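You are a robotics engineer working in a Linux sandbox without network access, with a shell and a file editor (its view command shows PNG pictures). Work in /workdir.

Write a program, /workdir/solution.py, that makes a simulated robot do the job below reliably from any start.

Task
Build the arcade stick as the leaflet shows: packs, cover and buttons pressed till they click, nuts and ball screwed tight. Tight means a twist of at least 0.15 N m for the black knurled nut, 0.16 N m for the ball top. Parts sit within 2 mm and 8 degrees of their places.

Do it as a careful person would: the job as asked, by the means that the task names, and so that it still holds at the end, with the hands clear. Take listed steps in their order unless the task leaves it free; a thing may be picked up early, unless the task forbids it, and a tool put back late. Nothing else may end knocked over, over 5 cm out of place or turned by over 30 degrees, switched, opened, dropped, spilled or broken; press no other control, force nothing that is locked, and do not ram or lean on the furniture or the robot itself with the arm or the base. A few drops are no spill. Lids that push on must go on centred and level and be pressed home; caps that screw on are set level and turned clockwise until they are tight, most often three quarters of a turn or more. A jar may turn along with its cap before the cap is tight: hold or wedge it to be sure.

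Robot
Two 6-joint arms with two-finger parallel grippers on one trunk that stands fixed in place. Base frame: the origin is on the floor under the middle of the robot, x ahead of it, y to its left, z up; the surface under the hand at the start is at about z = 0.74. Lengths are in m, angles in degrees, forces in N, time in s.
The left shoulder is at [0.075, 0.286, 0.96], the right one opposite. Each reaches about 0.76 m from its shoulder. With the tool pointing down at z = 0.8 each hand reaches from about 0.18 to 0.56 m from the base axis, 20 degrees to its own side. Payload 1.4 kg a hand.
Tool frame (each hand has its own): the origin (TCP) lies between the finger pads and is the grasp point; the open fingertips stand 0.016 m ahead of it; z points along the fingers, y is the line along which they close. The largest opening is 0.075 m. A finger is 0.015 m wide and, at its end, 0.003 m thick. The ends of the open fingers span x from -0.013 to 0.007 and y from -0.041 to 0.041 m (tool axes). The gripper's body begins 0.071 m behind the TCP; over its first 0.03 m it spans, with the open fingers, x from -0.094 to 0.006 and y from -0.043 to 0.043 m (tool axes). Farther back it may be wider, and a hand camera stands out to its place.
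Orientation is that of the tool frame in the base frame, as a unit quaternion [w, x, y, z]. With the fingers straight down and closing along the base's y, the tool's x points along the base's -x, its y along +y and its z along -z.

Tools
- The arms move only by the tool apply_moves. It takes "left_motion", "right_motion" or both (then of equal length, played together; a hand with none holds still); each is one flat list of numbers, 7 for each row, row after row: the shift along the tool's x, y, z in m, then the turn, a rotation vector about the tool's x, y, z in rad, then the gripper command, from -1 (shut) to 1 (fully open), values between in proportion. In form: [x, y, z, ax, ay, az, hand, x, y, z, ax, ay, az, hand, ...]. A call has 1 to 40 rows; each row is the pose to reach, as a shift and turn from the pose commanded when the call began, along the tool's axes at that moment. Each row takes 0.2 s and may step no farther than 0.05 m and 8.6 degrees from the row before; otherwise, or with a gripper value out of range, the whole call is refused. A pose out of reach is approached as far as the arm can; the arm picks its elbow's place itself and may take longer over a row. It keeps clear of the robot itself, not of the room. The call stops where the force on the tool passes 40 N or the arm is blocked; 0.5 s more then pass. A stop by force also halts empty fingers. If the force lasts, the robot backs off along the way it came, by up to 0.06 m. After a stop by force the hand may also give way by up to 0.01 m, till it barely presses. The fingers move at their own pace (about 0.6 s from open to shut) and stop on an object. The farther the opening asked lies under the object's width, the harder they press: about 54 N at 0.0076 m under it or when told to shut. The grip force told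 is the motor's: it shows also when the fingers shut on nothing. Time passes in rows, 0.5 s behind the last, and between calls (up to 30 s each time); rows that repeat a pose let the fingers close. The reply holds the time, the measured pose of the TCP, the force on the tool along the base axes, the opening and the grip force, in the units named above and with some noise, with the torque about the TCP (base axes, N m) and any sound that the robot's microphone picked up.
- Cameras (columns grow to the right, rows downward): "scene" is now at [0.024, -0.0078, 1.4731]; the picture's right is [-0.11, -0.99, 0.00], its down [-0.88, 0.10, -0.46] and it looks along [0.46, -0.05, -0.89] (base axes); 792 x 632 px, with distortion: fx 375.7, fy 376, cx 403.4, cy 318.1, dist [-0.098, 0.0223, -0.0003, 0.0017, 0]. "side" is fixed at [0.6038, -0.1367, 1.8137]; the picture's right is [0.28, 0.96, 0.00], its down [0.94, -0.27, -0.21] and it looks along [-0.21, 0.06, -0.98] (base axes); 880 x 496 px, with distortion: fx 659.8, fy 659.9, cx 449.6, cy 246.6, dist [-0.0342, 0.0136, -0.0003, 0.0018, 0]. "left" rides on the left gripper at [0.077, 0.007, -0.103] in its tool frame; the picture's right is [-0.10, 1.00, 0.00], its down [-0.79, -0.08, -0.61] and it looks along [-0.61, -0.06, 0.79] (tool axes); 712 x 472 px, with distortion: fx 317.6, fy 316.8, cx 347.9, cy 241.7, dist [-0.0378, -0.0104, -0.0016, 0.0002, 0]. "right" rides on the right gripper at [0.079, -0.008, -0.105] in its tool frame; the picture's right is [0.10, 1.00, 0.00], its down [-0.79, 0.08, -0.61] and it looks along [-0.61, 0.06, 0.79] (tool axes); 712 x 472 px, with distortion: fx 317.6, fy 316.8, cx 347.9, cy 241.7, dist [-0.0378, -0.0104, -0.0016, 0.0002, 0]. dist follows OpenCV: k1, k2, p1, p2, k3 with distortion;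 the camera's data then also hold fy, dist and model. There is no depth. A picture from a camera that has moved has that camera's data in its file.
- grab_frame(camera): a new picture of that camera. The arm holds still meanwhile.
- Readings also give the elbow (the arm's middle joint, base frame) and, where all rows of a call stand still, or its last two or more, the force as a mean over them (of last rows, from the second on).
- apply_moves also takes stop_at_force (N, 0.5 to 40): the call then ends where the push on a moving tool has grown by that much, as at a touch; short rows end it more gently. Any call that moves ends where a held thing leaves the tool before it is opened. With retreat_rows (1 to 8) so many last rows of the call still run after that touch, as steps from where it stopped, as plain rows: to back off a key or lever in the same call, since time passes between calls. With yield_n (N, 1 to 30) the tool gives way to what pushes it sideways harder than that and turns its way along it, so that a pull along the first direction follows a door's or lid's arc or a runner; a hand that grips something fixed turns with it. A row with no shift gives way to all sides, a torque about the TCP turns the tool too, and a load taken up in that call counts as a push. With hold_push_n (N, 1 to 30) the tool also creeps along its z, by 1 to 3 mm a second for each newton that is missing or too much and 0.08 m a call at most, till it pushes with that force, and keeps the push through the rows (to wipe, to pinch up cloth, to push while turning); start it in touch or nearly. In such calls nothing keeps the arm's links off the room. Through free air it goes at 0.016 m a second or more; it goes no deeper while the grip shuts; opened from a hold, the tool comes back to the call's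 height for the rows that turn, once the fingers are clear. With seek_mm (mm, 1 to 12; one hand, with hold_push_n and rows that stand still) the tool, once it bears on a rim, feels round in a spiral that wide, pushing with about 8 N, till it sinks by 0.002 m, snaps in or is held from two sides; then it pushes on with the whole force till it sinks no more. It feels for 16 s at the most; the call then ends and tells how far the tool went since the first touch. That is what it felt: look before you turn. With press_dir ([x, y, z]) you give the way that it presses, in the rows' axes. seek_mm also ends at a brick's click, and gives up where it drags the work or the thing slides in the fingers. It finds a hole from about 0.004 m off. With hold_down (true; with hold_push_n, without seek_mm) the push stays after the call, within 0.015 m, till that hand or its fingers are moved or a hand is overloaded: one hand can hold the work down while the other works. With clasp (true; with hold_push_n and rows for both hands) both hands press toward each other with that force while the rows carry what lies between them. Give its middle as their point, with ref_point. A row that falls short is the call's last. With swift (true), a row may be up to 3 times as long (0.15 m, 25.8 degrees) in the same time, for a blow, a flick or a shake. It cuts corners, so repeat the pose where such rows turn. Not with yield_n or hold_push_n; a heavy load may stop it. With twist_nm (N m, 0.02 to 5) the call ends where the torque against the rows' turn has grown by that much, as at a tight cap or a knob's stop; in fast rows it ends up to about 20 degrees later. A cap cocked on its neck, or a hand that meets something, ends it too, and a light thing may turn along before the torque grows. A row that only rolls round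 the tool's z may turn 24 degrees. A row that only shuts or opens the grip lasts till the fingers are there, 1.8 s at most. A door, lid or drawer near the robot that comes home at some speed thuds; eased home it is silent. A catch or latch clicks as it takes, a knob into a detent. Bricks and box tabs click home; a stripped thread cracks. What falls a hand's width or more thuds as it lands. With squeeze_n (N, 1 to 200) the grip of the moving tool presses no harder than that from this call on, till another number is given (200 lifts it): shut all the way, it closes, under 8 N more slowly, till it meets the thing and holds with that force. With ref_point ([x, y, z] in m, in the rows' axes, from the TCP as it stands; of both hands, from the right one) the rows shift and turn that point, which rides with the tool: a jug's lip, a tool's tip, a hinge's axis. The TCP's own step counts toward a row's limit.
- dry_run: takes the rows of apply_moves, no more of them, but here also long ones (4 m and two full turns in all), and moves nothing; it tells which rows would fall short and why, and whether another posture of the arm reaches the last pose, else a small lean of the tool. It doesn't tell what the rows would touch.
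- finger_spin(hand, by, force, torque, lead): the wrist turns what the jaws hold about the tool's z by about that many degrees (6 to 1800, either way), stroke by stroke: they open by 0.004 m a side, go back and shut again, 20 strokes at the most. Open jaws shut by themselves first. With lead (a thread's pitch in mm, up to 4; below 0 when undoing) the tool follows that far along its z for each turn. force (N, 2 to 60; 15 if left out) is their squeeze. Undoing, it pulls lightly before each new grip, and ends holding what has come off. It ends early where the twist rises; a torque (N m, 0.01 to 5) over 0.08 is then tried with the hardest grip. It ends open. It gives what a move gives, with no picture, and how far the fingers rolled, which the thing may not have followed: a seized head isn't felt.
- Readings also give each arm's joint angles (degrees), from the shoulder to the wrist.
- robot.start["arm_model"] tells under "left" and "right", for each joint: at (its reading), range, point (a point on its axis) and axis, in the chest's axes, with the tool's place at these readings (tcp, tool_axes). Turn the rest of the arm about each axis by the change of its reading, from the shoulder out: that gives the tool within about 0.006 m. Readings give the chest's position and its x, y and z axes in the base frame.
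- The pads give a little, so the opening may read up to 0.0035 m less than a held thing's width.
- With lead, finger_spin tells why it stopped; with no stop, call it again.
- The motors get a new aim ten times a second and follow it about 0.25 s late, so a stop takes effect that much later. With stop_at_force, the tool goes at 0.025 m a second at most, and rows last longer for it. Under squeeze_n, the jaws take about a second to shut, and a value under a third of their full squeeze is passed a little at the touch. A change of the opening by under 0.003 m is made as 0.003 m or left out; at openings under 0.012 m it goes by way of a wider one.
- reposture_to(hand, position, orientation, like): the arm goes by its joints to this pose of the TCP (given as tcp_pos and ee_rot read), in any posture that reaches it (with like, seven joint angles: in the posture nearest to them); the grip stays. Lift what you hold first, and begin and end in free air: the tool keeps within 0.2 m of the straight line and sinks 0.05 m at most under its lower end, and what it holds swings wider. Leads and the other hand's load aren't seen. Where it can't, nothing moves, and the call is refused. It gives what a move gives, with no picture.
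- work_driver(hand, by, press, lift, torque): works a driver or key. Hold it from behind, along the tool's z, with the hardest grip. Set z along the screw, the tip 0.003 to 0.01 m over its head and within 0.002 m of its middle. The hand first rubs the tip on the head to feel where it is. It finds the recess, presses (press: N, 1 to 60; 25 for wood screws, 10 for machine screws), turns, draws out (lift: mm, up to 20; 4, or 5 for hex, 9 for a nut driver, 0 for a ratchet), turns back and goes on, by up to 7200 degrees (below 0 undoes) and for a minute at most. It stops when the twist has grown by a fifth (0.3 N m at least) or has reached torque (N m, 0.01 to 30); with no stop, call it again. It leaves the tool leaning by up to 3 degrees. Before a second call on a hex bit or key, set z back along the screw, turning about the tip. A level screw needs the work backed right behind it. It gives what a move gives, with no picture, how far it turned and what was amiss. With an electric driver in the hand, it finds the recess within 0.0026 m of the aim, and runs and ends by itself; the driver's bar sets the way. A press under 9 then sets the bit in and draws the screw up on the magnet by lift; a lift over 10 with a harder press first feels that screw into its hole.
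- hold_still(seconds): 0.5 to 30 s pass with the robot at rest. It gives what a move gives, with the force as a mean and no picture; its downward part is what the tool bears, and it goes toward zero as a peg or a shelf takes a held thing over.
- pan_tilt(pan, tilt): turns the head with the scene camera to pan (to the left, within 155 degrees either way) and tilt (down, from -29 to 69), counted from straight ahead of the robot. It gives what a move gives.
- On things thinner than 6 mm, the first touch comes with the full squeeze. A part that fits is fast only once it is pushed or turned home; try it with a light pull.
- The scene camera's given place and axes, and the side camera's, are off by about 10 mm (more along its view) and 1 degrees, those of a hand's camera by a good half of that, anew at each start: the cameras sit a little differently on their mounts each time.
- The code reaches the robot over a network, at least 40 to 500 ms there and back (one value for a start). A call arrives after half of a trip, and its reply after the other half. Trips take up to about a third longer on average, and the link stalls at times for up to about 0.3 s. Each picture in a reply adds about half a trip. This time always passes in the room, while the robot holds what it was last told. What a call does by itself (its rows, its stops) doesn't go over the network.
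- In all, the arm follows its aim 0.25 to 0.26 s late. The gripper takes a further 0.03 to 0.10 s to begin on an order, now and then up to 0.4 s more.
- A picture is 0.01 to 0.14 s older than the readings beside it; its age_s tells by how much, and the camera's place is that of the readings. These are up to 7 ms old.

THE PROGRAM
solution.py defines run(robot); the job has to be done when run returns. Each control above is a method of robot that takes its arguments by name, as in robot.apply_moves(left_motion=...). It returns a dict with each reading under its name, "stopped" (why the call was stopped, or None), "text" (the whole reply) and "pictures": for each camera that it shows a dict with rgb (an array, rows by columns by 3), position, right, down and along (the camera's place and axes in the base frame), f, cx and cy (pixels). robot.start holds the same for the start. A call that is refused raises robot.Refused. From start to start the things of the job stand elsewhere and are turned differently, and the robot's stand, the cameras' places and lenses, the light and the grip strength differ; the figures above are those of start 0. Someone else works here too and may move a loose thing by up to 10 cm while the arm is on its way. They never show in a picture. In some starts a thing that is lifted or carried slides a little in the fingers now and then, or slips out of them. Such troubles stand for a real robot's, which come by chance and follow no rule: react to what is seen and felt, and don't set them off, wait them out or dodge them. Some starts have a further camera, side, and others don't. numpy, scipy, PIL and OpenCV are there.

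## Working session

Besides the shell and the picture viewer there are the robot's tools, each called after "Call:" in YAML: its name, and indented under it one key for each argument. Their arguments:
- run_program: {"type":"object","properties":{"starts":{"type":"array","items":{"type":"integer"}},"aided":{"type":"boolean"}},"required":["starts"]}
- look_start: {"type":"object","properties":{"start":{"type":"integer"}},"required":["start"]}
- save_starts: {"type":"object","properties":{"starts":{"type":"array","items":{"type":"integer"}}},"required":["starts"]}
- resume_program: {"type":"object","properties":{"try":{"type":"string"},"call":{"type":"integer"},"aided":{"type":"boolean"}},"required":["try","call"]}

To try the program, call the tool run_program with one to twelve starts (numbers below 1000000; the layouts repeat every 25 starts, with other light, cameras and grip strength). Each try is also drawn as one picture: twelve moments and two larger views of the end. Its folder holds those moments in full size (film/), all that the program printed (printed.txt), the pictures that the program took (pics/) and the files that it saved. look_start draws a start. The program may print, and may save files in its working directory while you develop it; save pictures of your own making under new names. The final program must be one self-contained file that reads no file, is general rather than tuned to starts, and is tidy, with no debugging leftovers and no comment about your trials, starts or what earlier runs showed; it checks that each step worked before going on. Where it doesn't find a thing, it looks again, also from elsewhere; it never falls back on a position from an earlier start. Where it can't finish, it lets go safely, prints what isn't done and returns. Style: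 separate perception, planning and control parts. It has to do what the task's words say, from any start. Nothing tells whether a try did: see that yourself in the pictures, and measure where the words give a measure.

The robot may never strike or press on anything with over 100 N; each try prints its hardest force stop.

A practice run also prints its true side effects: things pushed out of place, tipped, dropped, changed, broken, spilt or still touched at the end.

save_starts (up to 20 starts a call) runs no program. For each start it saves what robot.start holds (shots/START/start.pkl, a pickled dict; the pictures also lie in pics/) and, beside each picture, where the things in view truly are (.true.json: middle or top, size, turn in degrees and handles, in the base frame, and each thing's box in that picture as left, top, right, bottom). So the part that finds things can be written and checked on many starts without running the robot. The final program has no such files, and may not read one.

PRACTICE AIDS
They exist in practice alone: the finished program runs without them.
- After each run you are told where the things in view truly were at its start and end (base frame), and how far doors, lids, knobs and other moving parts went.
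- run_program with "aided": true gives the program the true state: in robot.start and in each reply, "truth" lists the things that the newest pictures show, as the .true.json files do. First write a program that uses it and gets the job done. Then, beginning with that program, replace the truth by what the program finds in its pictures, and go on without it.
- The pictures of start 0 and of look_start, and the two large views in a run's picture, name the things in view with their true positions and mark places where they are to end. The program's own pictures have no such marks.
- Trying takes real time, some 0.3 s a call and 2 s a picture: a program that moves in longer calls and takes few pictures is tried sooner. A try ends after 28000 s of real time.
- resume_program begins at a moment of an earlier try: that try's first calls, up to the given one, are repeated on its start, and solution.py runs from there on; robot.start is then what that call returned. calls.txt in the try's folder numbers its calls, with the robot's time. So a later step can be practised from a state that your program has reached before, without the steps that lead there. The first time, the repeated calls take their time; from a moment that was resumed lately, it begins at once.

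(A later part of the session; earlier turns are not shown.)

```bash
cd /workdir; cat src/l_job.py
```

```text
# ======================================================================================================================
# The job: building
# ======================================================================================================================

ATTEMPTS = 10
NUDGES = np.array([(1, 0, 0), (-1, 0, 0), (0, 1, 0), (0, -1, 0)]) * 0.8 * MM
SEATED_WITHIN = 2.5 * MM
LEAST_SURETY = 0.25


class Builder:
    def __init__(self, robot):
        self.robot, self.world = robot, World()
        self.crew = Crew(robot, self.world)
        self.scout = Scout(robot, self.world, self.crew)
        self.mounted, self.tries, self.nudges = {}, Counter(), itertools.cycle(NUDGES)

    def route(self, part, step):
        return Route(self.world, self.crew.planners, part, step)

    # Getting a part into the hand -------------------------------------------------------------------------------------

    def take(self, part, route):
        """Hovers over the part and looks at it afresh till the grasp stands; gives the hand that took it, and the grasp."""
        kind, grasp = part.kind, route.grasp()
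        for _ in range(4):
            if grasp is None:
                break
            hand = self.crew.use(grasp.hand)
            say("take", kind.name, grasp.hand, "cost %.1f" % grasp.cost, "lean %.0f" % angle_between(axis_of(grasp.tool), -Z), "width", grasp.width, "rough", grasp.is_rough)  # dev
            hand.approach(grasp.tool, HOVER, grasp.opening)
            if not self.scout.examine(hand.look(), part) or part.kind is not kind:
                raise Mishap(f"the {kind.name} is no longer where it was")
            planned, grasp = grasp, route.grasp(favoured=grasp)
            if grasp is not None and planned.is_like(grasp.hand, grasp.tool):
                hand.pick(part, grasp)
                return hand, grasp
        part.setbacks += 1
        raise Mishap(f"no hand can take the {kind.name}")

    def set_down(self, hand, route):
        choice = route.to_station(hand.name, inverse(hand.in_hand), hand.width)
        if not np.isfinite(choice.cost):
            choice = route.to_mat(hand.name, hand.spheres(hand.width + 2 * RELEASE_GAP))
        if not np.isfinite(choice.cost):
            raise Mishap(f"there is no room to set the {hand.part.kind.name} down")
        say("set down", place_of(choice.tool) / MM, "cost %.1f" % choice.cost, "lean %.0f" % angle_between(axis_of(choice.tool), -Z), "tilt %.0f" % angle_between(axis_of(choice.tool @ hand.in_hand), Z))  # dev
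        hand.approach(choice.tool, 0.025)
        hand.glide(moved(choice.tool, -3 * MM * Z), step=4 * MM)
        hand.let_go("loose", hand.load)
        hand.rise()

    def empty_hands(self):
        hand = self.crew.holder()
        if hand is not None:
            self.crew.use(hand.name)
            self.set_down(hand, self.route(hand.part, next(step for step in LEAFLET_STEPS if step.kind is hand.part.kind)))

    def fetch(self, step):
        """Gets a part for the step into a hand that can put it on its seat, if need be by way of the mat."""
        for _ in range(5):
            part = self.scout.locate(step.kind, self.world.case @ step.seat)
            route = self.route(part, step)
            hand, grasp = self.take(part, route)
            hand.check_hold()
            if not grasp.is_rough and (self.scout.show(hand) if step.kind is BALL else hand.surety > LEAST_SURETY):
                held = hand.name, inverse(hand.in_hand), hand.width
                cost = route.to_seat(*held).cost
                if cost < REGRASP_COST or cost < route.to_station(*held).cost:
                    return hand, route
            self.set_down(hand, route)
        raise Mishap(f"the {step.kind.name} could not be turned the right way")

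    # Putting it on its seat -------------------------------------------------------------------------------------------

    def hover(self, hand, route, step):
        """Brings the part over its seat and sees how it sits in the fingers; gives the pose that it is to come down to."""
        for _ in range(3):
            choice = route.to_seat(hand.name, inverse(hand.in_hand), hand.width)
            if not np.isfinite(choice.cost):
                break
            frame = moved(choice.tool @ hand.in_hand, -step.let_go * Z)
            say("hover", "cost %.1f" % choice.cost, "lean %.0f" % angle_between(axis_of(choice.tool), -Z))  # dev
            hand.approach(choice.tool, step.entry - step.let_go + 0.016)
            if hand.check_hold():
                return frame
        raise Mishap(f"the {step.kind.name} has slid in the fingers")

    def insert(self, hand, step, frame):
        """Lowers the held part into its seat; tells whether it went in."""
        fastening, heights, clicks = step.fastening, step.stages(), hand.arm.clicks
        for top, bottom in zip(heights, heights[1:]):
            hand.lower(frame, top, bottom)
            height = offset_of(hand.load, frame)[2]
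            say("lowered", "to %.1f" % (bottom / MM), offset_of(hand.load, frame) / PU, hand.arm.reply[hand.name + "_wrist_force"])  # dev
            if height > bottom + 3.5 * MM:
                break
        if height > step.caught or not hand.has_width():
            return False
        if isinstance(fastening, Thread):
            hand.wind(hand.planner.first_stroke(hand.part, moved(frame, step.let_go * Z), hand.in_hand, hand.width + 2 * RELEASE_GAP))
            return hand.is_held_down()
        if isinstance(fastening, Snap) and fastening.while_held:
            hand.push(fastening.force, clicks)
            return hand.arm.clicks > clicks
        return True

    def mount(self, step):
        hand, route = self.fetch(step)
        part, clicks = hand.part, hand.arm.clicks
        for nudge in (np.zeros(3), np.zeros(3), next(self.nudges)):
            frame = self.hover(hand, route, step)
            if self.insert(hand, step, moved(frame, nudge)):
                self.mounted[step], part.turned = part, 0.0
                hand.let_go("mounted", self.world.case @ step.seat)
                part.is_fast = isinstance(step.fastening, Snap) and hand.arm.clicks > clicks
                hand.rise(HOVER + step.entry / 2)
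                return
            hand.rise(step.entry + 0.016 - offset_of(hand.load, frame)[2])
        raise Mishap(f"the {step.kind.name} did not go in")

    def unmount(self, step):
        part = self.mounted.pop(step)
        part.state, part.is_fast = "loose", False

    # Making it fast ---------------------------------------------------------------------------------------------------

    def press(self, part, step):
        """Presses on the part with the shut fingertips till it clicks."""
        hand, tool = self.crew.best(lambda hand: hand.planner.pressing_pose(part, hand.arm.joints), f"press the {part.kind.name}")
        clicks = hand.arm.clicks
        say("press", hand.name, "lean %.0f" % angle_between(axis_of(tool), -Z))  # dev
        hand.approach(tool, step.let_go + 12 * MM, 0)
        hand.glide(moved(tool, (step.let_go + 7 * MM) * Z), settle=True)
        hand.glide(moved(tool, (step.let_go - 9 * MM) * Z), step=4 * MM)
        hand.push(step.fastening.force, clicks)
        part.is_fast = hand.arm.clicks > clicks
        hand.rise()

    def screw(self, part, thread):
        """Turns the part down its thread, stroke by stroke, till it has withstood the twist again and again."""
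        hand, tools = self.crew.best(lambda hand: hand.planner.best_stroke(part, thread), f"turn the {part.kind.name}")
        opening, stops = thread.width * MM + 2 * STROKE_GAP, 0
        say("screw", hand.name, "sweep", STROKE_STEP * (len(tools) - 1), "lean %.0f" % angle_between(axis_of(tools[0]), -Z))  # dev
        hand.approach(tools[0], 0.045, opening)
        hand.look()
        hand.come_down(tools[0], 0.025, opening)
        while not part.is_fast and part.turned < 2 * thread.length:
            angle, withstood = hand.stroke(tools, thread)
            part.turned, stops = part.turned + angle, stops + 1 if withstood else 0
            part.is_fast = stops >= (2 if part.turned > 0.8 * thread.length else 5)
            watch(hand, part)  # dev
        hand.grip(opening)
        hand.rise(0.045)
        self.scout.check_case()

    def is_seated(self, part, within=SEATED_WITHIN):
        """Looks whether the part lies on its seat, and from elsewhere if that is not plain."""
        eyes = []
        for _ in range(3):
            picture = self.scout.face(place_of(part.frame), CLOSE_VIEW + 0.015, 45, eyes, part).look()
            eyes.append(picture.eye)
            if height_on_seat(picture, part) < within:
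                return True
        return False

    # The steps --------------------------------------------------------------------------------------------------------

    def take_stock(self, step):
        """Finds out how things stand after a mishap."""
        self.empty_hands()
        self.scout.check_case()
        if step in self.mounted and not self.is_seated(self.mounted[step], step.caught):
            self.unmount(step)
        if self.tries[step] % 3 == 0:
            self.scout.find_parts_afresh()

    def carry_out(self, step):
        """Does one step of the leaflet, or what is left of it after a mishap."""
        self.tries[step] += 1
        if self.tries[step] > 1:
            self.take_stock(step)
        if step not in self.mounted:
            self.mount(step)
        part = self.mounted[step]
        if isinstance(step.fastening, Thread):
            self.screw(part, step.fastening)
        for _ in range(2):
            if isinstance(step.fastening, Snap) and not part.is_fast:
                self.press(part, step)
        if not (part.is_fast if isinstance(step.fastening, Snap) else self.is_seated(part)):
            self.unmount(step)
            raise Mishap(f"the {part.kind.name} is not home on its seat")
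        if step.fastening and not part.is_fast:
            print(f"not sure: the {part.kind.name} is down on its seat, but the fingers slip before it feels tight")

    def persist(self, action, *arguments):
        """Takes an action up again after each mishap; tells whether it got done."""
        for _ in range(ATTEMPTS):
            try:
                action(*arguments)
                return True
            except (Mishap, self.robot.Refused) as mishap:
                print(f"mishap: {mishap}")
                say("MISHAP", mishap)  # dev
                self.crew.recover()
        return False

    def build(self):
        steps = list(LEAFLET_STEPS)
        if self.persist(self.scout.survey):
            while steps and self.persist(self.carry_out, steps[0]):
                steps.pop(0)
        self.persist(self.empty_hands)
        self.persist(self.crew.park)
        print("not done: " + ", ".join(step.kind.name for step in steps) if steps else "The arcade stick is built.")


def run(robot):
    Builder(robot).build()
```

```bash
cd /workdir; cat src/a_geometry.py src/b_arm.py src/c_shapes.py
```

```text
"""Builds the arcade stick that the leaflet shows.

The file has five parts: geometry and models, perception, planning, control, and the job itself.
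Lengths are in metres and angles in degrees. A pose is a 4 x 4 matrix; most helpers take stacks of them.
"""
import copy
import itertools
from collections import Counter
from dataclasses import dataclass, field

import cv2
import numpy as np
from scipy.optimize import linear_sum_assignment
from scipy.spatial.transform import Rotation

cv2.setNumThreads(1)

# ======================================================================================================================
# Geometry
# ======================================================================================================================

MM = 1e-3
DEG = np.pi / 180
X, Y, Z = np.eye(3)


def norm(v):
    return np.linalg.norm(v, axis=-1)


def unit(v):
    v = np.asarray(v, float)
    return v / np.maximum(norm(v), 1e-12)[..., None]


def dot(a, b):
    return (a * b).sum(-1)


def angle_between(a, b):
    return np.arccos(np.clip(dot(unit(a), unit(b)), -1, 1)) / DEG


def pose(rotation=np.eye(3), place=(0, 0, 0)):
    rotation, place = np.asarray(rotation, float), np.asarray(place, float)
    result = np.zeros(np.broadcast_shapes(rotation.shape[:-2], place.shape[:-1]) + (4, 4))
    result[..., :3, :3], result[..., :3, 3], result[..., 3, 3] = rotation, place, 1
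    return result


def shift(x=0.0, y=0.0, z=0.0):
    return pose(place=np.stack(np.broadcast_arrays(x, y, z), -1))


def rotation_of(vector):
    vector = np.array(vector, float)
    return Rotation.from_rotvec(vector.reshape(-1, 3)).as_matrix().reshape(vector.shape[:-1] + (3, 3))


def turn(axis, degrees):
    return pose(rotation_of(np.asarray(degrees, float)[..., None] * DEG * axis))


def twist(step):
    """The pose of a shift and a rotation vector."""
    step = np.asarray(step, float)
    return pose(rotation_of(step[..., 3:]), step[..., :3])


def untwist(frame):
    vector = Rotation.from_matrix(frame[..., :3, :3].reshape(-1, 3, 3)).as_rotvec()
    return np.concatenate([place_of(frame), vector.reshape(frame.shape[:-2] + (3,))], -1)


def place_of(frame):
    return frame[..., :3, 3]


def axis_of(frame, index=2):
    return frame[..., :3, index]


def inverse(frame):
    rotation = np.swapaxes(frame[..., :3, :3], -1, -2)
    return pose(rotation, -(rotation @ frame[..., :3, 3:])[..., 0])


def swing(frame, vectors):
    return np.asarray(vectors, float) @ np.swapaxes(frame[..., :3, :3], -1, -2)


def carry(frame, points):
    return swing(frame, points) + (place_of(frame) if frame.ndim == 2 else place_of(frame)[..., None, :])


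def moved(frame, offset):
    return pose(place=offset) @ frame


def about(point, rotation):
    return pose(place=point) @ rotation @ pose(place=-np.asarray(point))


def swing_onto(start, end):
    """The shortest turn that takes one direction to another."""
    normal = np.cross(start, end)
    normal = np.where(norm(normal)[..., None] < 1e-9, np.cross(start, [0.48, 0.6, 0.64]), normal)
    return turn(unit(normal), angle_between(start, end))


def between(first, second, shares):
    step = untwist(inverse(first) @ second)
    return first @ twist(np.multiply.outer(shares, step))


def gap(first, second):
    """Distance and angle between two poses."""
    step = untwist(inverse(first) @ second)
    return norm(step[..., :3]), norm(step[..., 3:]) / DEG


def grid(*ranges):
    return np.stack(np.meshgrid(*ranges, indexing="ij"), -1).reshape(-1, len(ranges))


def products(first, second):
    return (first.reshape(-1, 1, 4, 4) @ second.reshape(1, -1, 4, 4)).reshape(-1, 4, 4)


def circle(count):
    angles = np.arange(count) * 2 * np.pi / count
    return np.stack([np.cos(angles), np.sin(angles)], -1)


def spread_directions(count):
    """Directions that cover a sphere evenly, from straight down to straight up."""
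    heights, angles = np.linspace(-1, 1, count), np.arange(count) * np.pi * (3 - np.sqrt(5))
    return np.c_[np.sqrt(1 - heights ** 2)[:, None] * np.c_[np.cos(angles), np.sin(angles)], heights]


# ======================================================================================================================
# Model of the arms
# ======================================================================================================================

SIDES = {"left": 1.0, "right": -1.0}
JOINT_LIMITS = np.array([[-148, 173], [-88, 118], [2, 175], [-88, 88], [2, 178], [-118, 118]], float)
UPPER_ARM, FOREARM, FOREARM_BEND, WRIST, HAND, FINGER_BEND = 0.264, 0.245, 0.06, 0.074, 0.1663, 0.044
SHOULDER_ARM = 0.02
FULL_OPENING = 0.075
POINTING_DOWN = turn(Y, 180)
LINK_MASSES = np.array([1.2, 1.0, 0.45, 0.35, 0.7])


def shoulder_of(hand):
    return np.array([0.06, 0.3 * SIDES[hand], 0.96])


def tool_pose(place, yaw, pitch=0.0):
    """The fingers point down, leaning away from the hand's camera by `pitch`."""
    return pose(place=place) @ turn(Z, yaw) @ turn(Y, -np.asarray(pitch, float)) @ POINTING_DOWN


def chain(hand, joints):
    """The tool's pose, and a point on each joint's axis and its direction."""
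    side, q = SIDES[hand], np.moveaxis(np.asarray(joints, float), -1, 0)
    links = [(shoulder_of(hand), -side * Z, q[0]), (SHOULDER_ARM * X, Y, q[1]), (UPPER_ARM * Z, Y, q[2] - 90),
             (FOREARM * X + FOREARM_BEND * Z, Y, q[3]), (WRIST * X, side * Z, q[4] - 90), (HAND / 2 * X, -side * X, q[5])]
    frame, points, axes = np.eye(4), [], []
    for offset, axis, angle in links:
        frame = frame @ pose(place=offset) @ turn(axis, angle)
        points.append(place_of(frame))
        axes.append(frame[..., :3, :3] @ axis)
    tool = frame @ shift(HAND / 2) @ turn(Y, 90) @ shift(FINGER_BEND)
    return tool, np.stack(points, -2), np.stack(axes, -2)


def solve_joints(hand, tool):
    """The joint angles that give a pose of the tool; NaN where it is too far away."""
    side, along, across = SIDES[hand], axis_of(tool), axis_of(tool, 0)
    wrist = place_of(tool) - HAND * along - FINGER_BEND * across - shoulder_of(hand)
    heading = np.arctan2(wrist[..., 1], wrist[..., 0])
    outward = np.stack([np.cos(heading), np.sin(heading), 0 * heading], -1)
    sideways = np.cross(Z, outward)
    yaw = np.arcsin(np.clip(dot(along, sideways), -1, 1))
    pitch = np.arctan2(-along[..., 2], dot(along, outward))
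    pitch = np.where(pitch < -np.pi / 2, pitch + 2 * np.pi, pitch)
    out, up = dot(wrist, outward) - SHOULDER_ARM - WRIST * np.cos(pitch), wrist[..., 2] + WRIST * np.sin(pitch)
    forearm = np.hypot(FOREARM, FOREARM_BEND)
    cosine = (out ** 2 + up ** 2 - UPPER_ARM ** 2 - forearm ** 2) / (2 * UPPER_ARM * forearm)
    bend = np.arccos(np.where(abs(cosine) <= 1, cosine, np.nan))
    shoulder = np.arctan2(out, up) - np.arctan2(forearm * np.sin(bend), UPPER_ARM + forearm * np.cos(bend))
    elbow = bend + np.arctan2(FOREARM_BEND, FOREARM)
    unrolled = -np.sin(pitch)[..., None] * outward - np.cos(pitch)[..., None] * Z
    roll = np.arctan2(dot(np.cross(unrolled, across), along), dot(unrolled, across))
    return np.stack([-side * heading, shoulder, elbow, pitch - shoulder - elbow + np.pi / 2,
                     np.pi / 2 + side * yaw, -side * roll], -1) / DEG


def jacobian(hand, joints):
    """Shift and turn of the tool (rows) for a radian of each joint (columns)."""
    tool, points, axes = chain(hand, joints)
    return np.swapaxes(np.concatenate([np.cross(axes, place_of(tool)[..., None, :] - points), axes], -1), -1, -2)


def gravity_torques(hand, joints):
    tool, points, axes = chain(hand, joints)
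    gripper = place_of(tool @ shift(-0.03, 0, -0.095))
    centres = np.stack([points[..., 1:3, :].mean(-2), points[..., 2:4, :].mean(-2), points[..., 4, :],
                        points[..., 5, :], gripper], -2)
    moments = np.cross(centres[..., None, :, :] - points[..., None, :], -9.81 * LINK_MASSES[:, None] * Z)
    borne = np.arange(1, 6) >= np.arange(6)[:, None]
    return (dot(moments, axes[..., None, :]) * borne).sum(-1)


# ======================================================================================================================
# Shapes
# ======================================================================================================================

BRIGHT = np.ones(3) / 3
SMOOTH, CREASE, MARK = range(3)
EDGE = np.dtype([("point", float, 3), ("tangent", float, 3), ("outward", float, 3), ("faces", float, (2, 3)),
                 ("tint", float, 3), ("sort", int), ("piece", int)])


def edge_samples(starts, ends, spacing, **fields):
    """Points along straight edges, each with the fields of its edge."""
    starts, ends = np.reshape(starts, (-1, 3)), np.reshape(ends, (-1, 3))
    counts = np.maximum(1, np.round(norm(ends - starts) / spacing)).astype(int)
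    edges = np.zeros(len(starts), EDGE)
    edges["point"], edges["tangent"], edges["piece"] = starts, ends - starts, -1
    for name, value in fields.items():
        edges[name] = value
    edges = np.repeat(edges, counts)
    edges["point"] += edges["tangent"] * np.concatenate([(np.arange(n) + 0.5) / n for n in counts])[:, None]
    edges["tangent"] = unit(edges["tangent"])
    return edges


def rectangle(half_x, half_y):
    return np.array([[1, 1], [-1, 1], [-1, -1], [1, -1]]) * [half_x, half_y]


def level(outline, z):
    return np.c_[outline, np.full(len(outline), z)] * MM


def mark(outline, z, tint, facing=1, spacing=3):
    """The border of a hole or label (mm) on a level face. `tint` weighs the colours that are stronger inside it."""
    starts = level(outline, z)
    ends = np.roll(starts, -1, 0)
    return edge_samples(starts, ends, spacing * MM, outward=unit(np.cross(ends - starts, Z)), faces=facing * Z,
                        tint=tint, sort=MARK)


class Piece:
    """A convex solid, given as level outlines from the bottom up."""

    def __init__(self, rings, is_round):
        self.rings, self.is_round = np.array(rings), is_round
        self.corners = self.rings.reshape(-1, 3)
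        self.following = np.roll(self.rings, -1, 1)
        self.walls = unit(np.cross((self.following - self.rings)[:-1], np.diff(self.rings, axis=0)))
        self.normals = np.vstack([self.walls.reshape(-1, 3), Z, -Z])
        self.offsets = (self.corners @ self.normals.T).max(0)
        self.middle = (self.corners.max(0) + self.corners.min(0)) / 2
        self.half = np.ptp(self.corners, axis=0) / 2

    def edges(self, spacing):
        cap = np.broadcast_to(Z, self.walls[:1].shape)
        tiers = np.concatenate([-cap, self.walls, cap])
        starts = np.concatenate([self.rings, self.rings[:-1]])
        ends = np.concatenate([self.following, self.rings[1:]])
        faces = np.concatenate([np.stack([tiers[:-1], tiers[1:]], -2),
                                np.stack([np.roll(self.walls, 1, 1), self.walls], -2)]).reshape(-1, 2, 3)
        sort = np.where(angle_between(faces[:, 0], faces[:, 1]) > 50, CREASE, SMOOTH)
        return edge_samples(starts, ends, spacing, faces=faces, outward=unit(faces.sum(1)), sort=sort)

    def crossing(self, eyes, points):
        """Whether each line of sight meets the solid, and at what share of the way to its point."""
        rate = (points - eyes) @ self.normals.T
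        share = (self.offsets - 0.1 * MM - eyes @ self.normals.T) / np.where(abs(rate) < 1e-9, 1e-9, rate)
        enters, leaves = np.where(rate < 0, share, -np.inf).max(-1), np.where(rate > 0, share, np.inf).min(-1)
        return enters < leaves, enters

    def distance(self, points):
        """From the box or cylinder round the solid; below zero inside it."""
        points = abs(points - self.middle)
        if self.is_round:
            beyond = np.stack([np.hypot(points[..., 0], points[..., 1]), points[..., 2]], -1) - self.half[1:]
        else:
            beyond = points - self.half
        return norm(np.maximum(beyond, 0)) + np.minimum(beyond.max(-1), 0)


class Globe(Piece):
    def distance(self, points):
        return norm(points) - norm(self.corners).max()


def lathe(*profile, sort=Piece):
    """A turned piece, from pairs of radius and height in mm."""
    return sort([level(circle(32) * radius, z) for radius, z in profile], True)


def ball(radius, foot):
    angles = np.linspace(np.arccos(-foot / radius), 174 * DEG, 14)
    return lathe(*zip(radius * np.sin(angles), -radius * np.cos(angles)), sort=Globe)


def rod(radius, bottom, top):
    return lathe((radius, bottom), (radius, top))


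def block(length, width, bottom, top, at=(0, 0)):
    return Piece([level(rectangle(length / 2, width / 2) + at, z) for z in (bottom, top)], False)


class Shape:
    """Convex pieces and marks, with the edges that a camera can see of them."""

    def __init__(self, pieces, marks=(), tint=(0, 0, 0), spacing=3):
        self.pieces, self.tint = list(pieces), np.array(tint, float)
        edges = [piece.edges(spacing * MM) for piece in self.pieces]
        for index, own in enumerate(edges):
            own["piece"] = index
        self.edges = np.concatenate(edges + list(marks))
        self.corners = np.vstack([piece.corners for piece in self.pieces] or [self.edges["point"]])
        self.radius = norm(self.corners).max()

    def untinted(self):
        shape = copy.copy(self)
        shape.tint = np.zeros(3)
        return shape

    def seen_from(self, eye):
        """The edges in view. Those of the outline take the shape's tint."""
        facing = dot(self.edges["faces"], (eye - self.edges["point"])[:, None]) > 0
        facing |= ~self.edges["faces"].any(-1)
        outline = facing[:, 0] != facing[:, 1]
        chosen = outline | (facing[:, 0] & (self.edges["sort"] != SMOOTH))
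        edges, outline = self.edges[chosen], outline[chosen]
        hidden = np.zeros(len(edges), bool)
        for index, piece in enumerate(self.pieces if len(self.pieces) > 1 else ()):
            meets, share = piece.crossing(eye, edges["point"])
            meets &= edges["piece"] != index
            hidden |= meets & (share < 0.999)
            outline &= ~meets
        edges["tint"][outline] = self.tint
        edges["sort"][outline] = MARK
        return edges[~hidden]

    def distance(self, points):
        return np.min([piece.distance(points) for piece in self.pieces], 0)

    def depth(self, frame):
        """How far the shape reaches below its origin when it is turned like `frame`."""
        return -(frame[..., 2, :3] @ self.corners.T).min(-1)
```

```bash
cd /workdir; cat src/d_things.py src/g_world.py
```

```text
# ======================================================================================================================
# The hand and the things of the job (dimensions in mm)
# ======================================================================================================================

TABLE_TOP, MAT_TOP, WASHER_STAND_TOP, CASE_TOP = 0.740, 0.748, 0.7567, 0.798
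FINGERTIP = 16 * MM
FINGER_RIDGE = np.array([[4.95, 2.79, 16.2], [5.09, 7.62, -11.25], [5.6, 22.1, -47.35]]) * MM
FINGER_BACK = np.array([[4.93, 0.06, 15.95], [-5.99, 0.1, 16.0], [-18.61, 0.08, 1.85], [-41.5, 1.57, -24.0]]) * MM


def finger_outline(opening):
    """The edges of the dark fingers that stand out against the room in the hand's own camera."""
    edges = []
    for side, (line, outward) in itertools.product((1, -1), ((FINGER_RIDGE, Y), (FINGER_BACK, -Y))):
        line = (line + opening / 2 * Y) * [1, side, 1]
        edges.append(edge_samples(line[:-1], line[1:], 2.5 * MM, outward=side * outward, tint=-BRIGHT, sort=MARK))
    return Shape([], edges)


def hand_hulls(opening):
    """Convex pieces that cover the fingers and the gripper's body in the hand's own camera."""
    sections = [[(x, y, z) for x in (front, back) for y in (-0.3, thick)] for front, back, thick, z in
                ((5.3, -6.5, 3.1, 16.5), (5.5, -30, 7.9, -11), (9, -75, 30, -64))]
    fingers = [(np.vstack(sections[i:i + 2]) * MM + opening / 2 * Y) * [1, side, 1] for i in (0, 1) for side in (1, -1)]
    return fingers + [block(110, 130, -85, -58, at=(-43, 0)).corners]


def finger_spheres():
    """Spheres (x, y, z, radius) that fill the finger whose pad lies in the plane y = 0."""
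    spheres = []
    for z in (14.6, 11, 6, 0, -7, -15, -25, -37, -50, -62):
        radius = np.interp(z, (-53, -11, 16), (24.7, 7.6, 2.8)) / 2
        front, back = 6 - radius, np.interp(z, (-62, -41, 2, 16), (-82, -57, -19, -6.5)) + radius
        spheres += [(x, radius, z, radius) for x in np.linspace(back, front, int((front - back) / (radius + 2.5)) + 2)]
    return np.array(spheres) * MM


FINGER_SPHERES = finger_spheres()
BODY_SPHERES = np.array([(x, y, -88, 21) for x in (-79, -56, -33, -10) for y in (-33, -11, 11, 33)]
                        + [(-44, 0, -125, 44), (-44, 0, -175, 47), (-44, 0, -235, 52), (15, 0, -120, 17),
                           (45, 0, -115, 17), (78, 0, -104, 28)]) * MM


def hand_spheres(opening):
    finger = FINGER_SPHERES + [0, opening / 2, 0, 0]
    return np.vstack([finger, finger * [1, -1, 1, 1], BODY_SPHERES])


LARGE_HOLES = [(-4, -8), (10, -45), (10, -82), (4, -119), (-42, -8), (-28, -45), (-28, -82), (-34, -119)]
SMALL_HOLES = [(62, -45), (62, -82), (62, -119)]
BATTERY_BAY, ENCODER_BAY, COVER_PLACE, LEVER_HOLE = (62, 103), (62, 48), (62, 76.5), (-28, 92)
STUDS = [(14, 92), (-70, 92)]

CASE_HOLES = ([circle(24) * 15 + at for at in LARGE_HOLES] + [circle(24) * 12 + at for at in SMALL_HOLES]
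              + [rectangle(21.6, 21.6) + LEVER_HOLE, rectangle(14.5, 24.5) + BATTERY_BAY, rectangle(14.5, 21.5) + ENCODER_BAY])
CASE_STRIPE, CASE_RIM = rectangle(2.1, 72) + (-75.8, -57.5), rectangle(95, 150)
CASE_FACE = Shape([], [*[mark(hole, 0, -BRIGHT, spacing=5) for hole in CASE_HOLES],
                       mark(CASE_STRIPE, 0, -Y, spacing=8), mark(CASE_RIM, 0, BRIGHT, spacing=8)])
CASE_BODY = Shape([block(190, 300, -50, 0)])
CASE_STUDS = Shape([block(5, 5, 0, 12, at) for at in STUDS])
CASE_RAILS = [rectangle(20, 3) + (62, y) for y in (20, 133)]

# The bench, in the frame that the case has at first: the mat's and the table's outlines and what stands on them.
CASE_AREA, MAT_AREA, TABLE_AREA = np.array([[[-95, -150], [95, 150]], [[-176, -370], [124, 370]],
                                            [[-201, -555], [330, 485]]]) * MM
MAT = Shape([block(300, 740, -58, -50, (-26, 0))], tint=-BRIGHT, spacing=10)
TABLE = Shape([block(546, 1300, -100, -58, (72, -165))], spacing=100)
PEGS = Shape([block(6, 6, -50, -41, (-64, y)) for y in (195, 315)])
STAND_FOOT, STAND_PIN, STAND_POSE = Shape([rod(10, -50, -41.5)]), Shape([rod(5.5, -41.5, -37.5)]), shift(-0.064, 0.255)
CARD = Shape([block(12, 86, -50, -4, (120, 325))])
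LEAFLET, LEAFLET_POSE = Shape([block(60, 424, -10, 305, (25, 0))], spacing=100), shift(0.135, 0, -0.05) @ turn(Y, 33)
LEAFLET_SIDES = Shape([], [edge_samples(level(rectangle(0, 212)[1:3], 5), level(rectangle(0, 212)[1:3], 90), 6 * MM,
                                        outward=[Y, -Y], tint=BRIGHT, sort=MARK)])
CHEST = Shape([block(320, 860, 800, 856), block(120, 120, 856, 1500)], spacing=100)
SHOULDER, PARKED_ARM = Shape([rod(58, -100, 70)], spacing=100), Shape([rod(75, -80, 300)], spacing=100)
WHOLE_HAND = Shape([block(205, 125, -320, -60, (4, 0)), block(85, 95, -60, 16, (-32, 0))], spacing=100)


ANY_LEAN = np.arange(0, 360, 7.5)
CORNER_FIRST = np.add.outer([0, 90, 180, 270], np.arange(22.5, 68, 3.75)).ravel()


def pinch(bite, leans):
    """Poses of the tool whose fingertips pass the origin by `bite` mm, turned from pointing up by `leans`."""
    return turn(Y, leans) @ shift(0.3 * bite * MM, 0, bite * MM - FINGERTIP)


def pinches(height, bite, width, closings=np.eye(4), cost=0.0, leans=ANY_LEAN):
    """Grasps that shut on a point of a part's axis."""
    frames = shift(z=height * MM) @ products(closings, pinch(bite, leans))
    return [(frame, width * MM, cost) for frame in frames]


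class Kind:
    """A sort of part: its shape, how it may be grasped, the spins that leave it as it was, and how it can rest."""

    def __init__(self, name, colour, shape, grasps, spins, rests, label=None, flips=np.eye(4)):
        self.name, self.colour, self.label, self.shape, self.rests = name, colour, label, shape, rests
        self.shape_over_case = shape.untinted() if colour in ("white", "black") else shape
        self.period, self.is_round = 360 / spins, spins > 2
        self.spins = products(flips, turn(Z, np.arange(spins) * self.period))
        frames, widths, costs = map(np.array, zip(*grasps))
        free = np.ones(len(frames), bool)
        for width in np.unique(widths):
            spheres, chosen = hand_spheres(width + 2 * MM), widths == width
            free[chosen] = (shape.distance(carry(frames[chosen], spheres[:, :3])) - spheres[:, 3]).min(1) > 0
        self.grasps, self.widths, self.costs = frames[free], widths[free], costs[free]

    def turn_between(self, first, second):
        return gap(first @ self.spins, second)[1].min()


UPRIGHT, ON_END, ON_SIDE, UPSIDE_DOWN = np.eye(4), turn(Y, 90), turn(X, 90), turn(X, 180)
BOTH_WAYS, CROSSWISE, FLATWISE = turn(Z, [0, 180]), turn(Z, [90, 270]), turn(X, [90, 270])
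TINTS = {name: np.array(tint) / 2 for name, tint in dict(
    red=(1, -0.6, -0.4), orange=(0.8, 0, -0.8), yellow=(0.45, 0.45, -0.9), green=(-0.7, 1, -0.3),
    blue=(-0.8, 0, 0.8), purple=(0.25, -0.9, 0.65), white=2 * BRIGHT).items()}


def button(colour, hole):
    pieces = [lathe((hole - 1.5, -14.5), (hole - 0.35, -12.6), (hole - 0.35, 6.5)), rod(hole + 1.45, 6.5, 9.6),
              lathe((hole - 2.7, 9.6), (hole - 2.7, 12.6), (0.7 * hole - 2, 13.9), (2, 14.5))]
    grasps = pinches(8, 4, 2 * hole + 3) + pinches(8, 7, 2 * hole + 3, cost=-0.3)
    return Kind(f"{colour} button", colour, Shape(pieces, tint=TINTS[colour]), grasps, 24, [UPRIGHT, turn(Y, 85), UPSIDE_DOWN])


def pack(name, length, colour, stripe):
    shape = Shape([block(length - 0.3, 27.5, -9, 8.8)], [mark(rectangle(4, 11) + (length / 2 - 6.2, 0), 8.8, TINTS[stripe])],
                  TINTS[colour])
    grasps = (pinches(5, 3, 28, BOTH_WAYS) + pinches(5, 3, length, CROSSWISE, 0.5) + pinches(0, 4, 28, BOTH_WAYS, 0.5)
              + pinches(0, 4, length, CROSSWISE, 1) + pinches(0, 4, 18, FLATWISE, 1)
              + pinches(7.5, 1.5, length, CROSSWISE, 1, CORNER_FIRST))
    return Kind(name, colour, shape, grasps, 1, [UPRIGHT, ON_SIDE, inverse(ON_SIDE), UPSIDE_DOWN], stripe)


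def bore(radius, z, facing=1):
    return mark(circle(16) * radius, z, -BRIGHT, facing)


BALL_RADIUS = 17.5
BATTERY = pack("battery pack", 48, "blue", "red")
ENCODER = pack("encoder", 42, "purple", "white")
COVER = Kind("bay cover", "black", Shape([block(120.6, 41.8, -7, 6.9)], spacing=4),
             [grasp for x in (0, -22, 22, -44, 44) for grasp in pinches(2, 4, 42, shift(x * MM), (x / 40) ** 2)], 2, [UPRIGHT])
LEVER = Kind("lever unit", "grey",
             Shape([block(40, 40, -34.5, -8), block(104, 54, -8, -6), rod(4.55, -6, 25.3), rod(2.6, 25.3, 34.3)],
                   [mark(circle(12) * 3 + (x, 0), -6, -BRIGHT) for x in (-42, 42)], spacing=4),
             pinches(15, 9, 9, turn(Z, np.arange(0, 180, 15))), 2, [UPRIGHT])
NUT = Kind("knurled nut", "black",
           Shape([rod(6, -7, -3), lathe((10.2, -3), (10.9, -2), (10.9, 6), (10.2, 7))], [bore(2.5, 7), bore(2.5, -7, -1)], -BRIGHT),
           pinches(2, 5, 22) + pinches(2, 3, 22, cost=0.5) + pinches(3, 1.5, 22, cost=1.5, leans=CORNER_FIRST)
           + pinches(-0.5, 1.5, 22, cost=2.5, leans=CORNER_FIRST) + pinches(0, 2.5, 14, FLATWISE, 2, (0, 7.5)),
           24, [UPRIGHT, ON_END, turn(Y, 42), UPSIDE_DOWN])
SLEEVE = Kind("shaft sleeve", "white", Shape([rod(6.85, -14.5, 14.5)], [bore(4.8, 14.5), bore(4.8, -14.5, -1)]),
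              pinches(5, 7, 14) + pinches(0, 4, 14, cost=0.5) + pinches(0, 1.5, 14, cost=1, leans=CORNER_FIRST)
              + pinches(0, 2, 29, FLATWISE, 2, (0, 7.5)),
              24, [UPRIGHT, ON_END], flips=turn(X, [0, 180]))
WASHER = Kind("dust washer", "black", Shape([rod(19, -1, 1)], [mark(circle(16) * 7.5, 1, 0 * BRIGHT)]),
              pinches(0, 3.5, 38) + pinches(0, -0.3, 38, cost=3), 24, [UPRIGHT])
BALL = Kind("ball top", "red", Shape([ball(BALL_RADIUS, -17.1)], tint=TINTS["red"]),
            pinches(0, 8, 35) + pinches(0, 4, 35, cost=1.5) + pinches(0, 8, 35, turn(X, [-40, -20, 20, 40]), 0.7), 24, [UPRIGHT, ON_END])
BUTTONS = {colour: button(colour, 15) for colour in ("red", "yellow", "green", "blue")}
BUTTONS.update({colour: button(colour, 12) for colour in ("white", "orange")})
SEARCH_ORDER = [(BALL, BUTTONS["red"]), (BATTERY, BUTTONS["blue"]), (ENCODER,), (BUTTONS["green"],), (BUTTONS["yellow"],),
                (BUTTONS["orange"],), (COVER,), (BUTTONS["white"],), (LEVER,), (NUT, WASHER), (SLEEVE,)]
LOOKALIKES = [(BALL, BUTTONS["red"]), (BATTERY, BUTTONS["blue"]), (NUT, WASHER), (SLEEVE, BUTTONS["white"])]


@dataclass
class Snap:
    """A part that is pushed home till it clicks: while it is held, or afterwards with the fingertips."""
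    force: float
    while_held: bool = False


@dataclass
class Thread:
    """A part that is screwed on by about `length` degrees, till it withstands `twist` (N m), a good way above tight.

    The fingers take it at `height` on its axis with `bite` (mm). Under `squeeze` they slip before the thread strips.
    """
    length: float
    twist: float
    height: float
    bite: float
    width: float
    squeeze: float


class Step:
    """One part's place on the case, and heights above that place in mm: coming down, the part meets its counterpart at
    `entry` and is safely in below `caught`; the hand aims as low as `lowest`, and lets go at `let_go`. The part may
    arrive tipped up by one of `tilts`."""

    def __init__(self, kind, at, z, entry, caught, lowest, let_go, fastening=None, yaw=0, tilts=(0,)):
        self.kind, self.fastening, self.tilts = kind, fastening, tilts
        self.seat = shift(at[0] * MM, at[1] * MM, z * MM) @ turn(Z, yaw)
        self.entry, self.caught, self.lowest, self.let_go = entry * MM, caught * MM, lowest * MM, let_go * MM

    def stages(self):
        """The heights through which the part is lowered, with a check at each."""
        top = self.entry + 4 * MM
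        return np.linspace(top, self.lowest, int((top - self.lowest) / (11.5 * MM)) + 2)

    def arrivals(self):
        """The poses in which the part may be let go, tipped about its near lower edge."""
        hinge = carry(self.seat, self.kind.shape.corners).min(0)
        return shift(z=self.let_go) @ about(hinge, turn(Y, np.negative(self.tilts))) @ self.seat


LEAFLET_STEPS = [
    Step(BATTERY, BATTERY_BAY, 1, 8, 12, 2, 0, Snap(12, while_held=True), yaw=90),
    Step(ENCODER, ENCODER_BAY, 1, 8, 12, 2, 0, Snap(12, while_held=True), yaw=90),
    Step(COVER, COVER_PLACE, 7, 10, 4.5, -2, 1, Snap(26), yaw=90, tilts=(0, 5, 10, 15)),
    Step(LEVER, LEVER_HOLE, 8, 27, 3.5, -3, 0),
    *[Step(NUT, at, 10, 9, 13, 2, 5, Thread(2200, 0.26, 2, 4, 22, 200)) for at in STUDS],
    Step(SLEEVE, LEVER_HOLE, 17, 40, 23, 10, 10),
    Step(WASHER, LEVER_HOLE, 4, 29, 20, 7, 7),
    Step(BALL, LEVER_HOLE, 51, 9, 13, 2, 6, Thread(2200, 0.25, 2, 9, 35, 25)),
    *[Step(BUTTONS[colour], at, -6.5, 21, 14, 10, 10, Snap(14)) for colour, at in zip(
        "white orange white red yellow green blue green blue red yellow".split(), SMALL_HOLES + LARGE_HOLES)]]


# ======================================================================================================================
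# What is known of the bench
# ======================================================================================================================

@dataclass(eq=False)
class Part:
    """A part is loose, held or mounted. `views` are the close views of it where it lies, and `rivals` other poses that
    they allow; `unseen` are the directions in which a ball's bore may yet be; `turned` is how far it has been screwed."""
    kind: Kind
    frame: np.ndarray
    state: str = "loose"
    views: list = field(default_factory=list)
    rivals: list = field(default_factory=list)
    support: float = 0.0
    setbacks: int = 0
    turned: float = 0.0
    is_fast: bool = False
    unseen: np.ndarray = field(default_factory=lambda: spread_directions(500))


@dataclass
class Obstacle:
    """Surfaces are exactly known and may be approached closely; all else is better given room."""
    shape: Shape
    frame: np.ndarray
    margin: float = 1.5 * MM
    is_surface: bool = False

    def __post_init__(self):
        corners = carry(self.frame, self.shape.corners)
        self.low, self.high, self.inward = corners.min(0), corners.max(0), inverse(self.frame)


def inside_by(area, points):
    """How far points lie inside a rectangle; below zero outside it."""
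    return np.minimum(points[..., :2] - area[0], area[1] - points[..., :2]).min(-1)


class World:
    """The bench is placed by where the case is first found. The case itself may get pushed about on it."""

    def __init__(self):
        self.bench, self.case, self.leaflet, self.washer_place = None, None, None, None
        self.grounds, self.props, self.parts, self.blanks, self.last_places, self.raised_hands = [], [], [], [], {}, {}

    def set_bench(self, case):
        self.bench, self.case, self.leaflet, stand = case, case, case @ LEAFLET_POSE, case @ STAND_POSE
        self.washer_place = place_of(stand) * [1, 1, 0] + WASHER_STAND_TOP * Z
        self.grounds = [Obstacle(MAT, case, 1 * MM, True), Obstacle(TABLE, case, 1 * MM, True), Obstacle(STAND_FOOT, stand)]
        self.props = [Obstacle(PEGS, case), Obstacle(CARD, case, 2 * MM), Obstacle(STAND_PIN, stand)]

    def move_case(self, case):
        say("CASE MOVED", offset_of(case, self.case) / PU, offset_of(case, self.bench) / PU)  # dev
        for part in self.parts:
            if part.state == "mounted":
                part.frame = case @ inverse(self.case) @ part.frame
        self.case = case

    def uprights(self):
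        """What stands up from the bench, the case first."""
        if self.case is None:
            return []
        return [Obstacle(CASE_BODY, self.case, 1 * MM, True), Obstacle(CASE_STUDS, self.case),
                Obstacle(LEAFLET, self.leaflet, 5 * MM), *self.props]

    def on_bench(self, points):
        return carry(inverse(self.bench), points)

    def inside_case(self, points):
        return inside_by(CASE_AREA, carry(inverse(self.case), points))

    def obstacles(self, hand=None, but=None):
        found = [Obstacle(part.kind.shape, part.frame) for part in self.parts if part is not but and part.state != "held"]
        for other in SIDES:
            if hand not in (None, other):
                found.append(Obstacle(PARKED_ARM, pose(place=shoulder_of(other)), 20 * MM))
                if other in self.raised_hands:
                    found.append(Obstacle(WHOLE_HAND, self.raised_hands[other], 12 * MM))
        return self.grounds + self.uprights() + found

    def floor(self, point):
        """The height of what lies under a point."""
        if self.inside_case(point) > 0:
            return CASE_TOP
        if norm((point - self.washer_place)[:2]) < 6 * MM:
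            return WASHER_STAND_TOP
        return MAT_TOP if inside_by(MAT_AREA, self.on_bench(point)) > 0 else TABLE_TOP

    def resting(self, kind, attitude, point):
        """The pose of a part that is turned so and rests on what lies under the point."""
        return pose(attitude[:3, :3], np.r_[point[:2], self.floor(point) + kind.shape.depth(attitude)])

    def at_mat_edge(self, kind, point):
        return abs(inside_by(MAT_AREA, self.on_bench(point))) < kind.shape.radius + 8 * MM

    def views_needed(self, part):
        """One close view will do for a part that stands on a level place; one on its side is seen from all round."""
        if part.kind is not BALL and part.frame[2, 2] < 0.35:
            return 3
        return 2 if part.kind is BALL or part.frame[2, 2] < 0.998 or self.at_mat_edge(part.kind, place_of(part.frame)) else 1

    def stretches(self):
        """Places whose surroundings together cover the table, the far ones first."""
        places = grid((0.19, 0.03, -0.13), np.linspace(0.4, -0.46, 6), [0.0]).reshape(3, 6, 3)
        places[1] = places[1, ::-1]
        return carry(self.bench, places.reshape(-1, 3))

    def loose_parts(self):
        return [part for part in self.parts if part.state == "loose"]

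    def lose(self, part):
        self.parts.remove(part)
        self.last_places[part.kind] = place_of(part.frame)

    def forget_loose_parts(self):
        self.parts, self.blanks = [part for part in self.parts if part.state != "loose"], []

    def parts_at(self, point):
        return [part for part in self.parts
                if part.state != "held" and part.kind.shape.distance(carry(inverse(part.frame), point)) < 2 * MM]

    def is_blank(self, kind, point):
        """Whether a close look has shown that no such part is there."""
        return any(other is kind and norm(place - point) < 0.015 for other, place in self.blanks)

    def lacking(self, parts):
        """The kinds that the leaflet calls for beyond the given parts."""
        return list((Counter(step.kind for step in LEAFLET_STEPS) - Counter(part.kind for part in parts)).elements())

    def lookalikes(self, kind):
        unmounted = self.lacking(part for part in self.parts if part.state == "mounted")
        return [kind] + [other for group in LOOKALIKES if kind in group for other in group
                         if other is not kind and other in unmounted]

    def hulls(self, but=None, unchecked=True):
        """The corners of each convex piece of the parts."""
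        return [carry(part.frame, piece.corners) for part in self.parts for piece in part.kind.shape.pieces
                if part is not but and (unchecked or part.views or part.state != "loose")]
```

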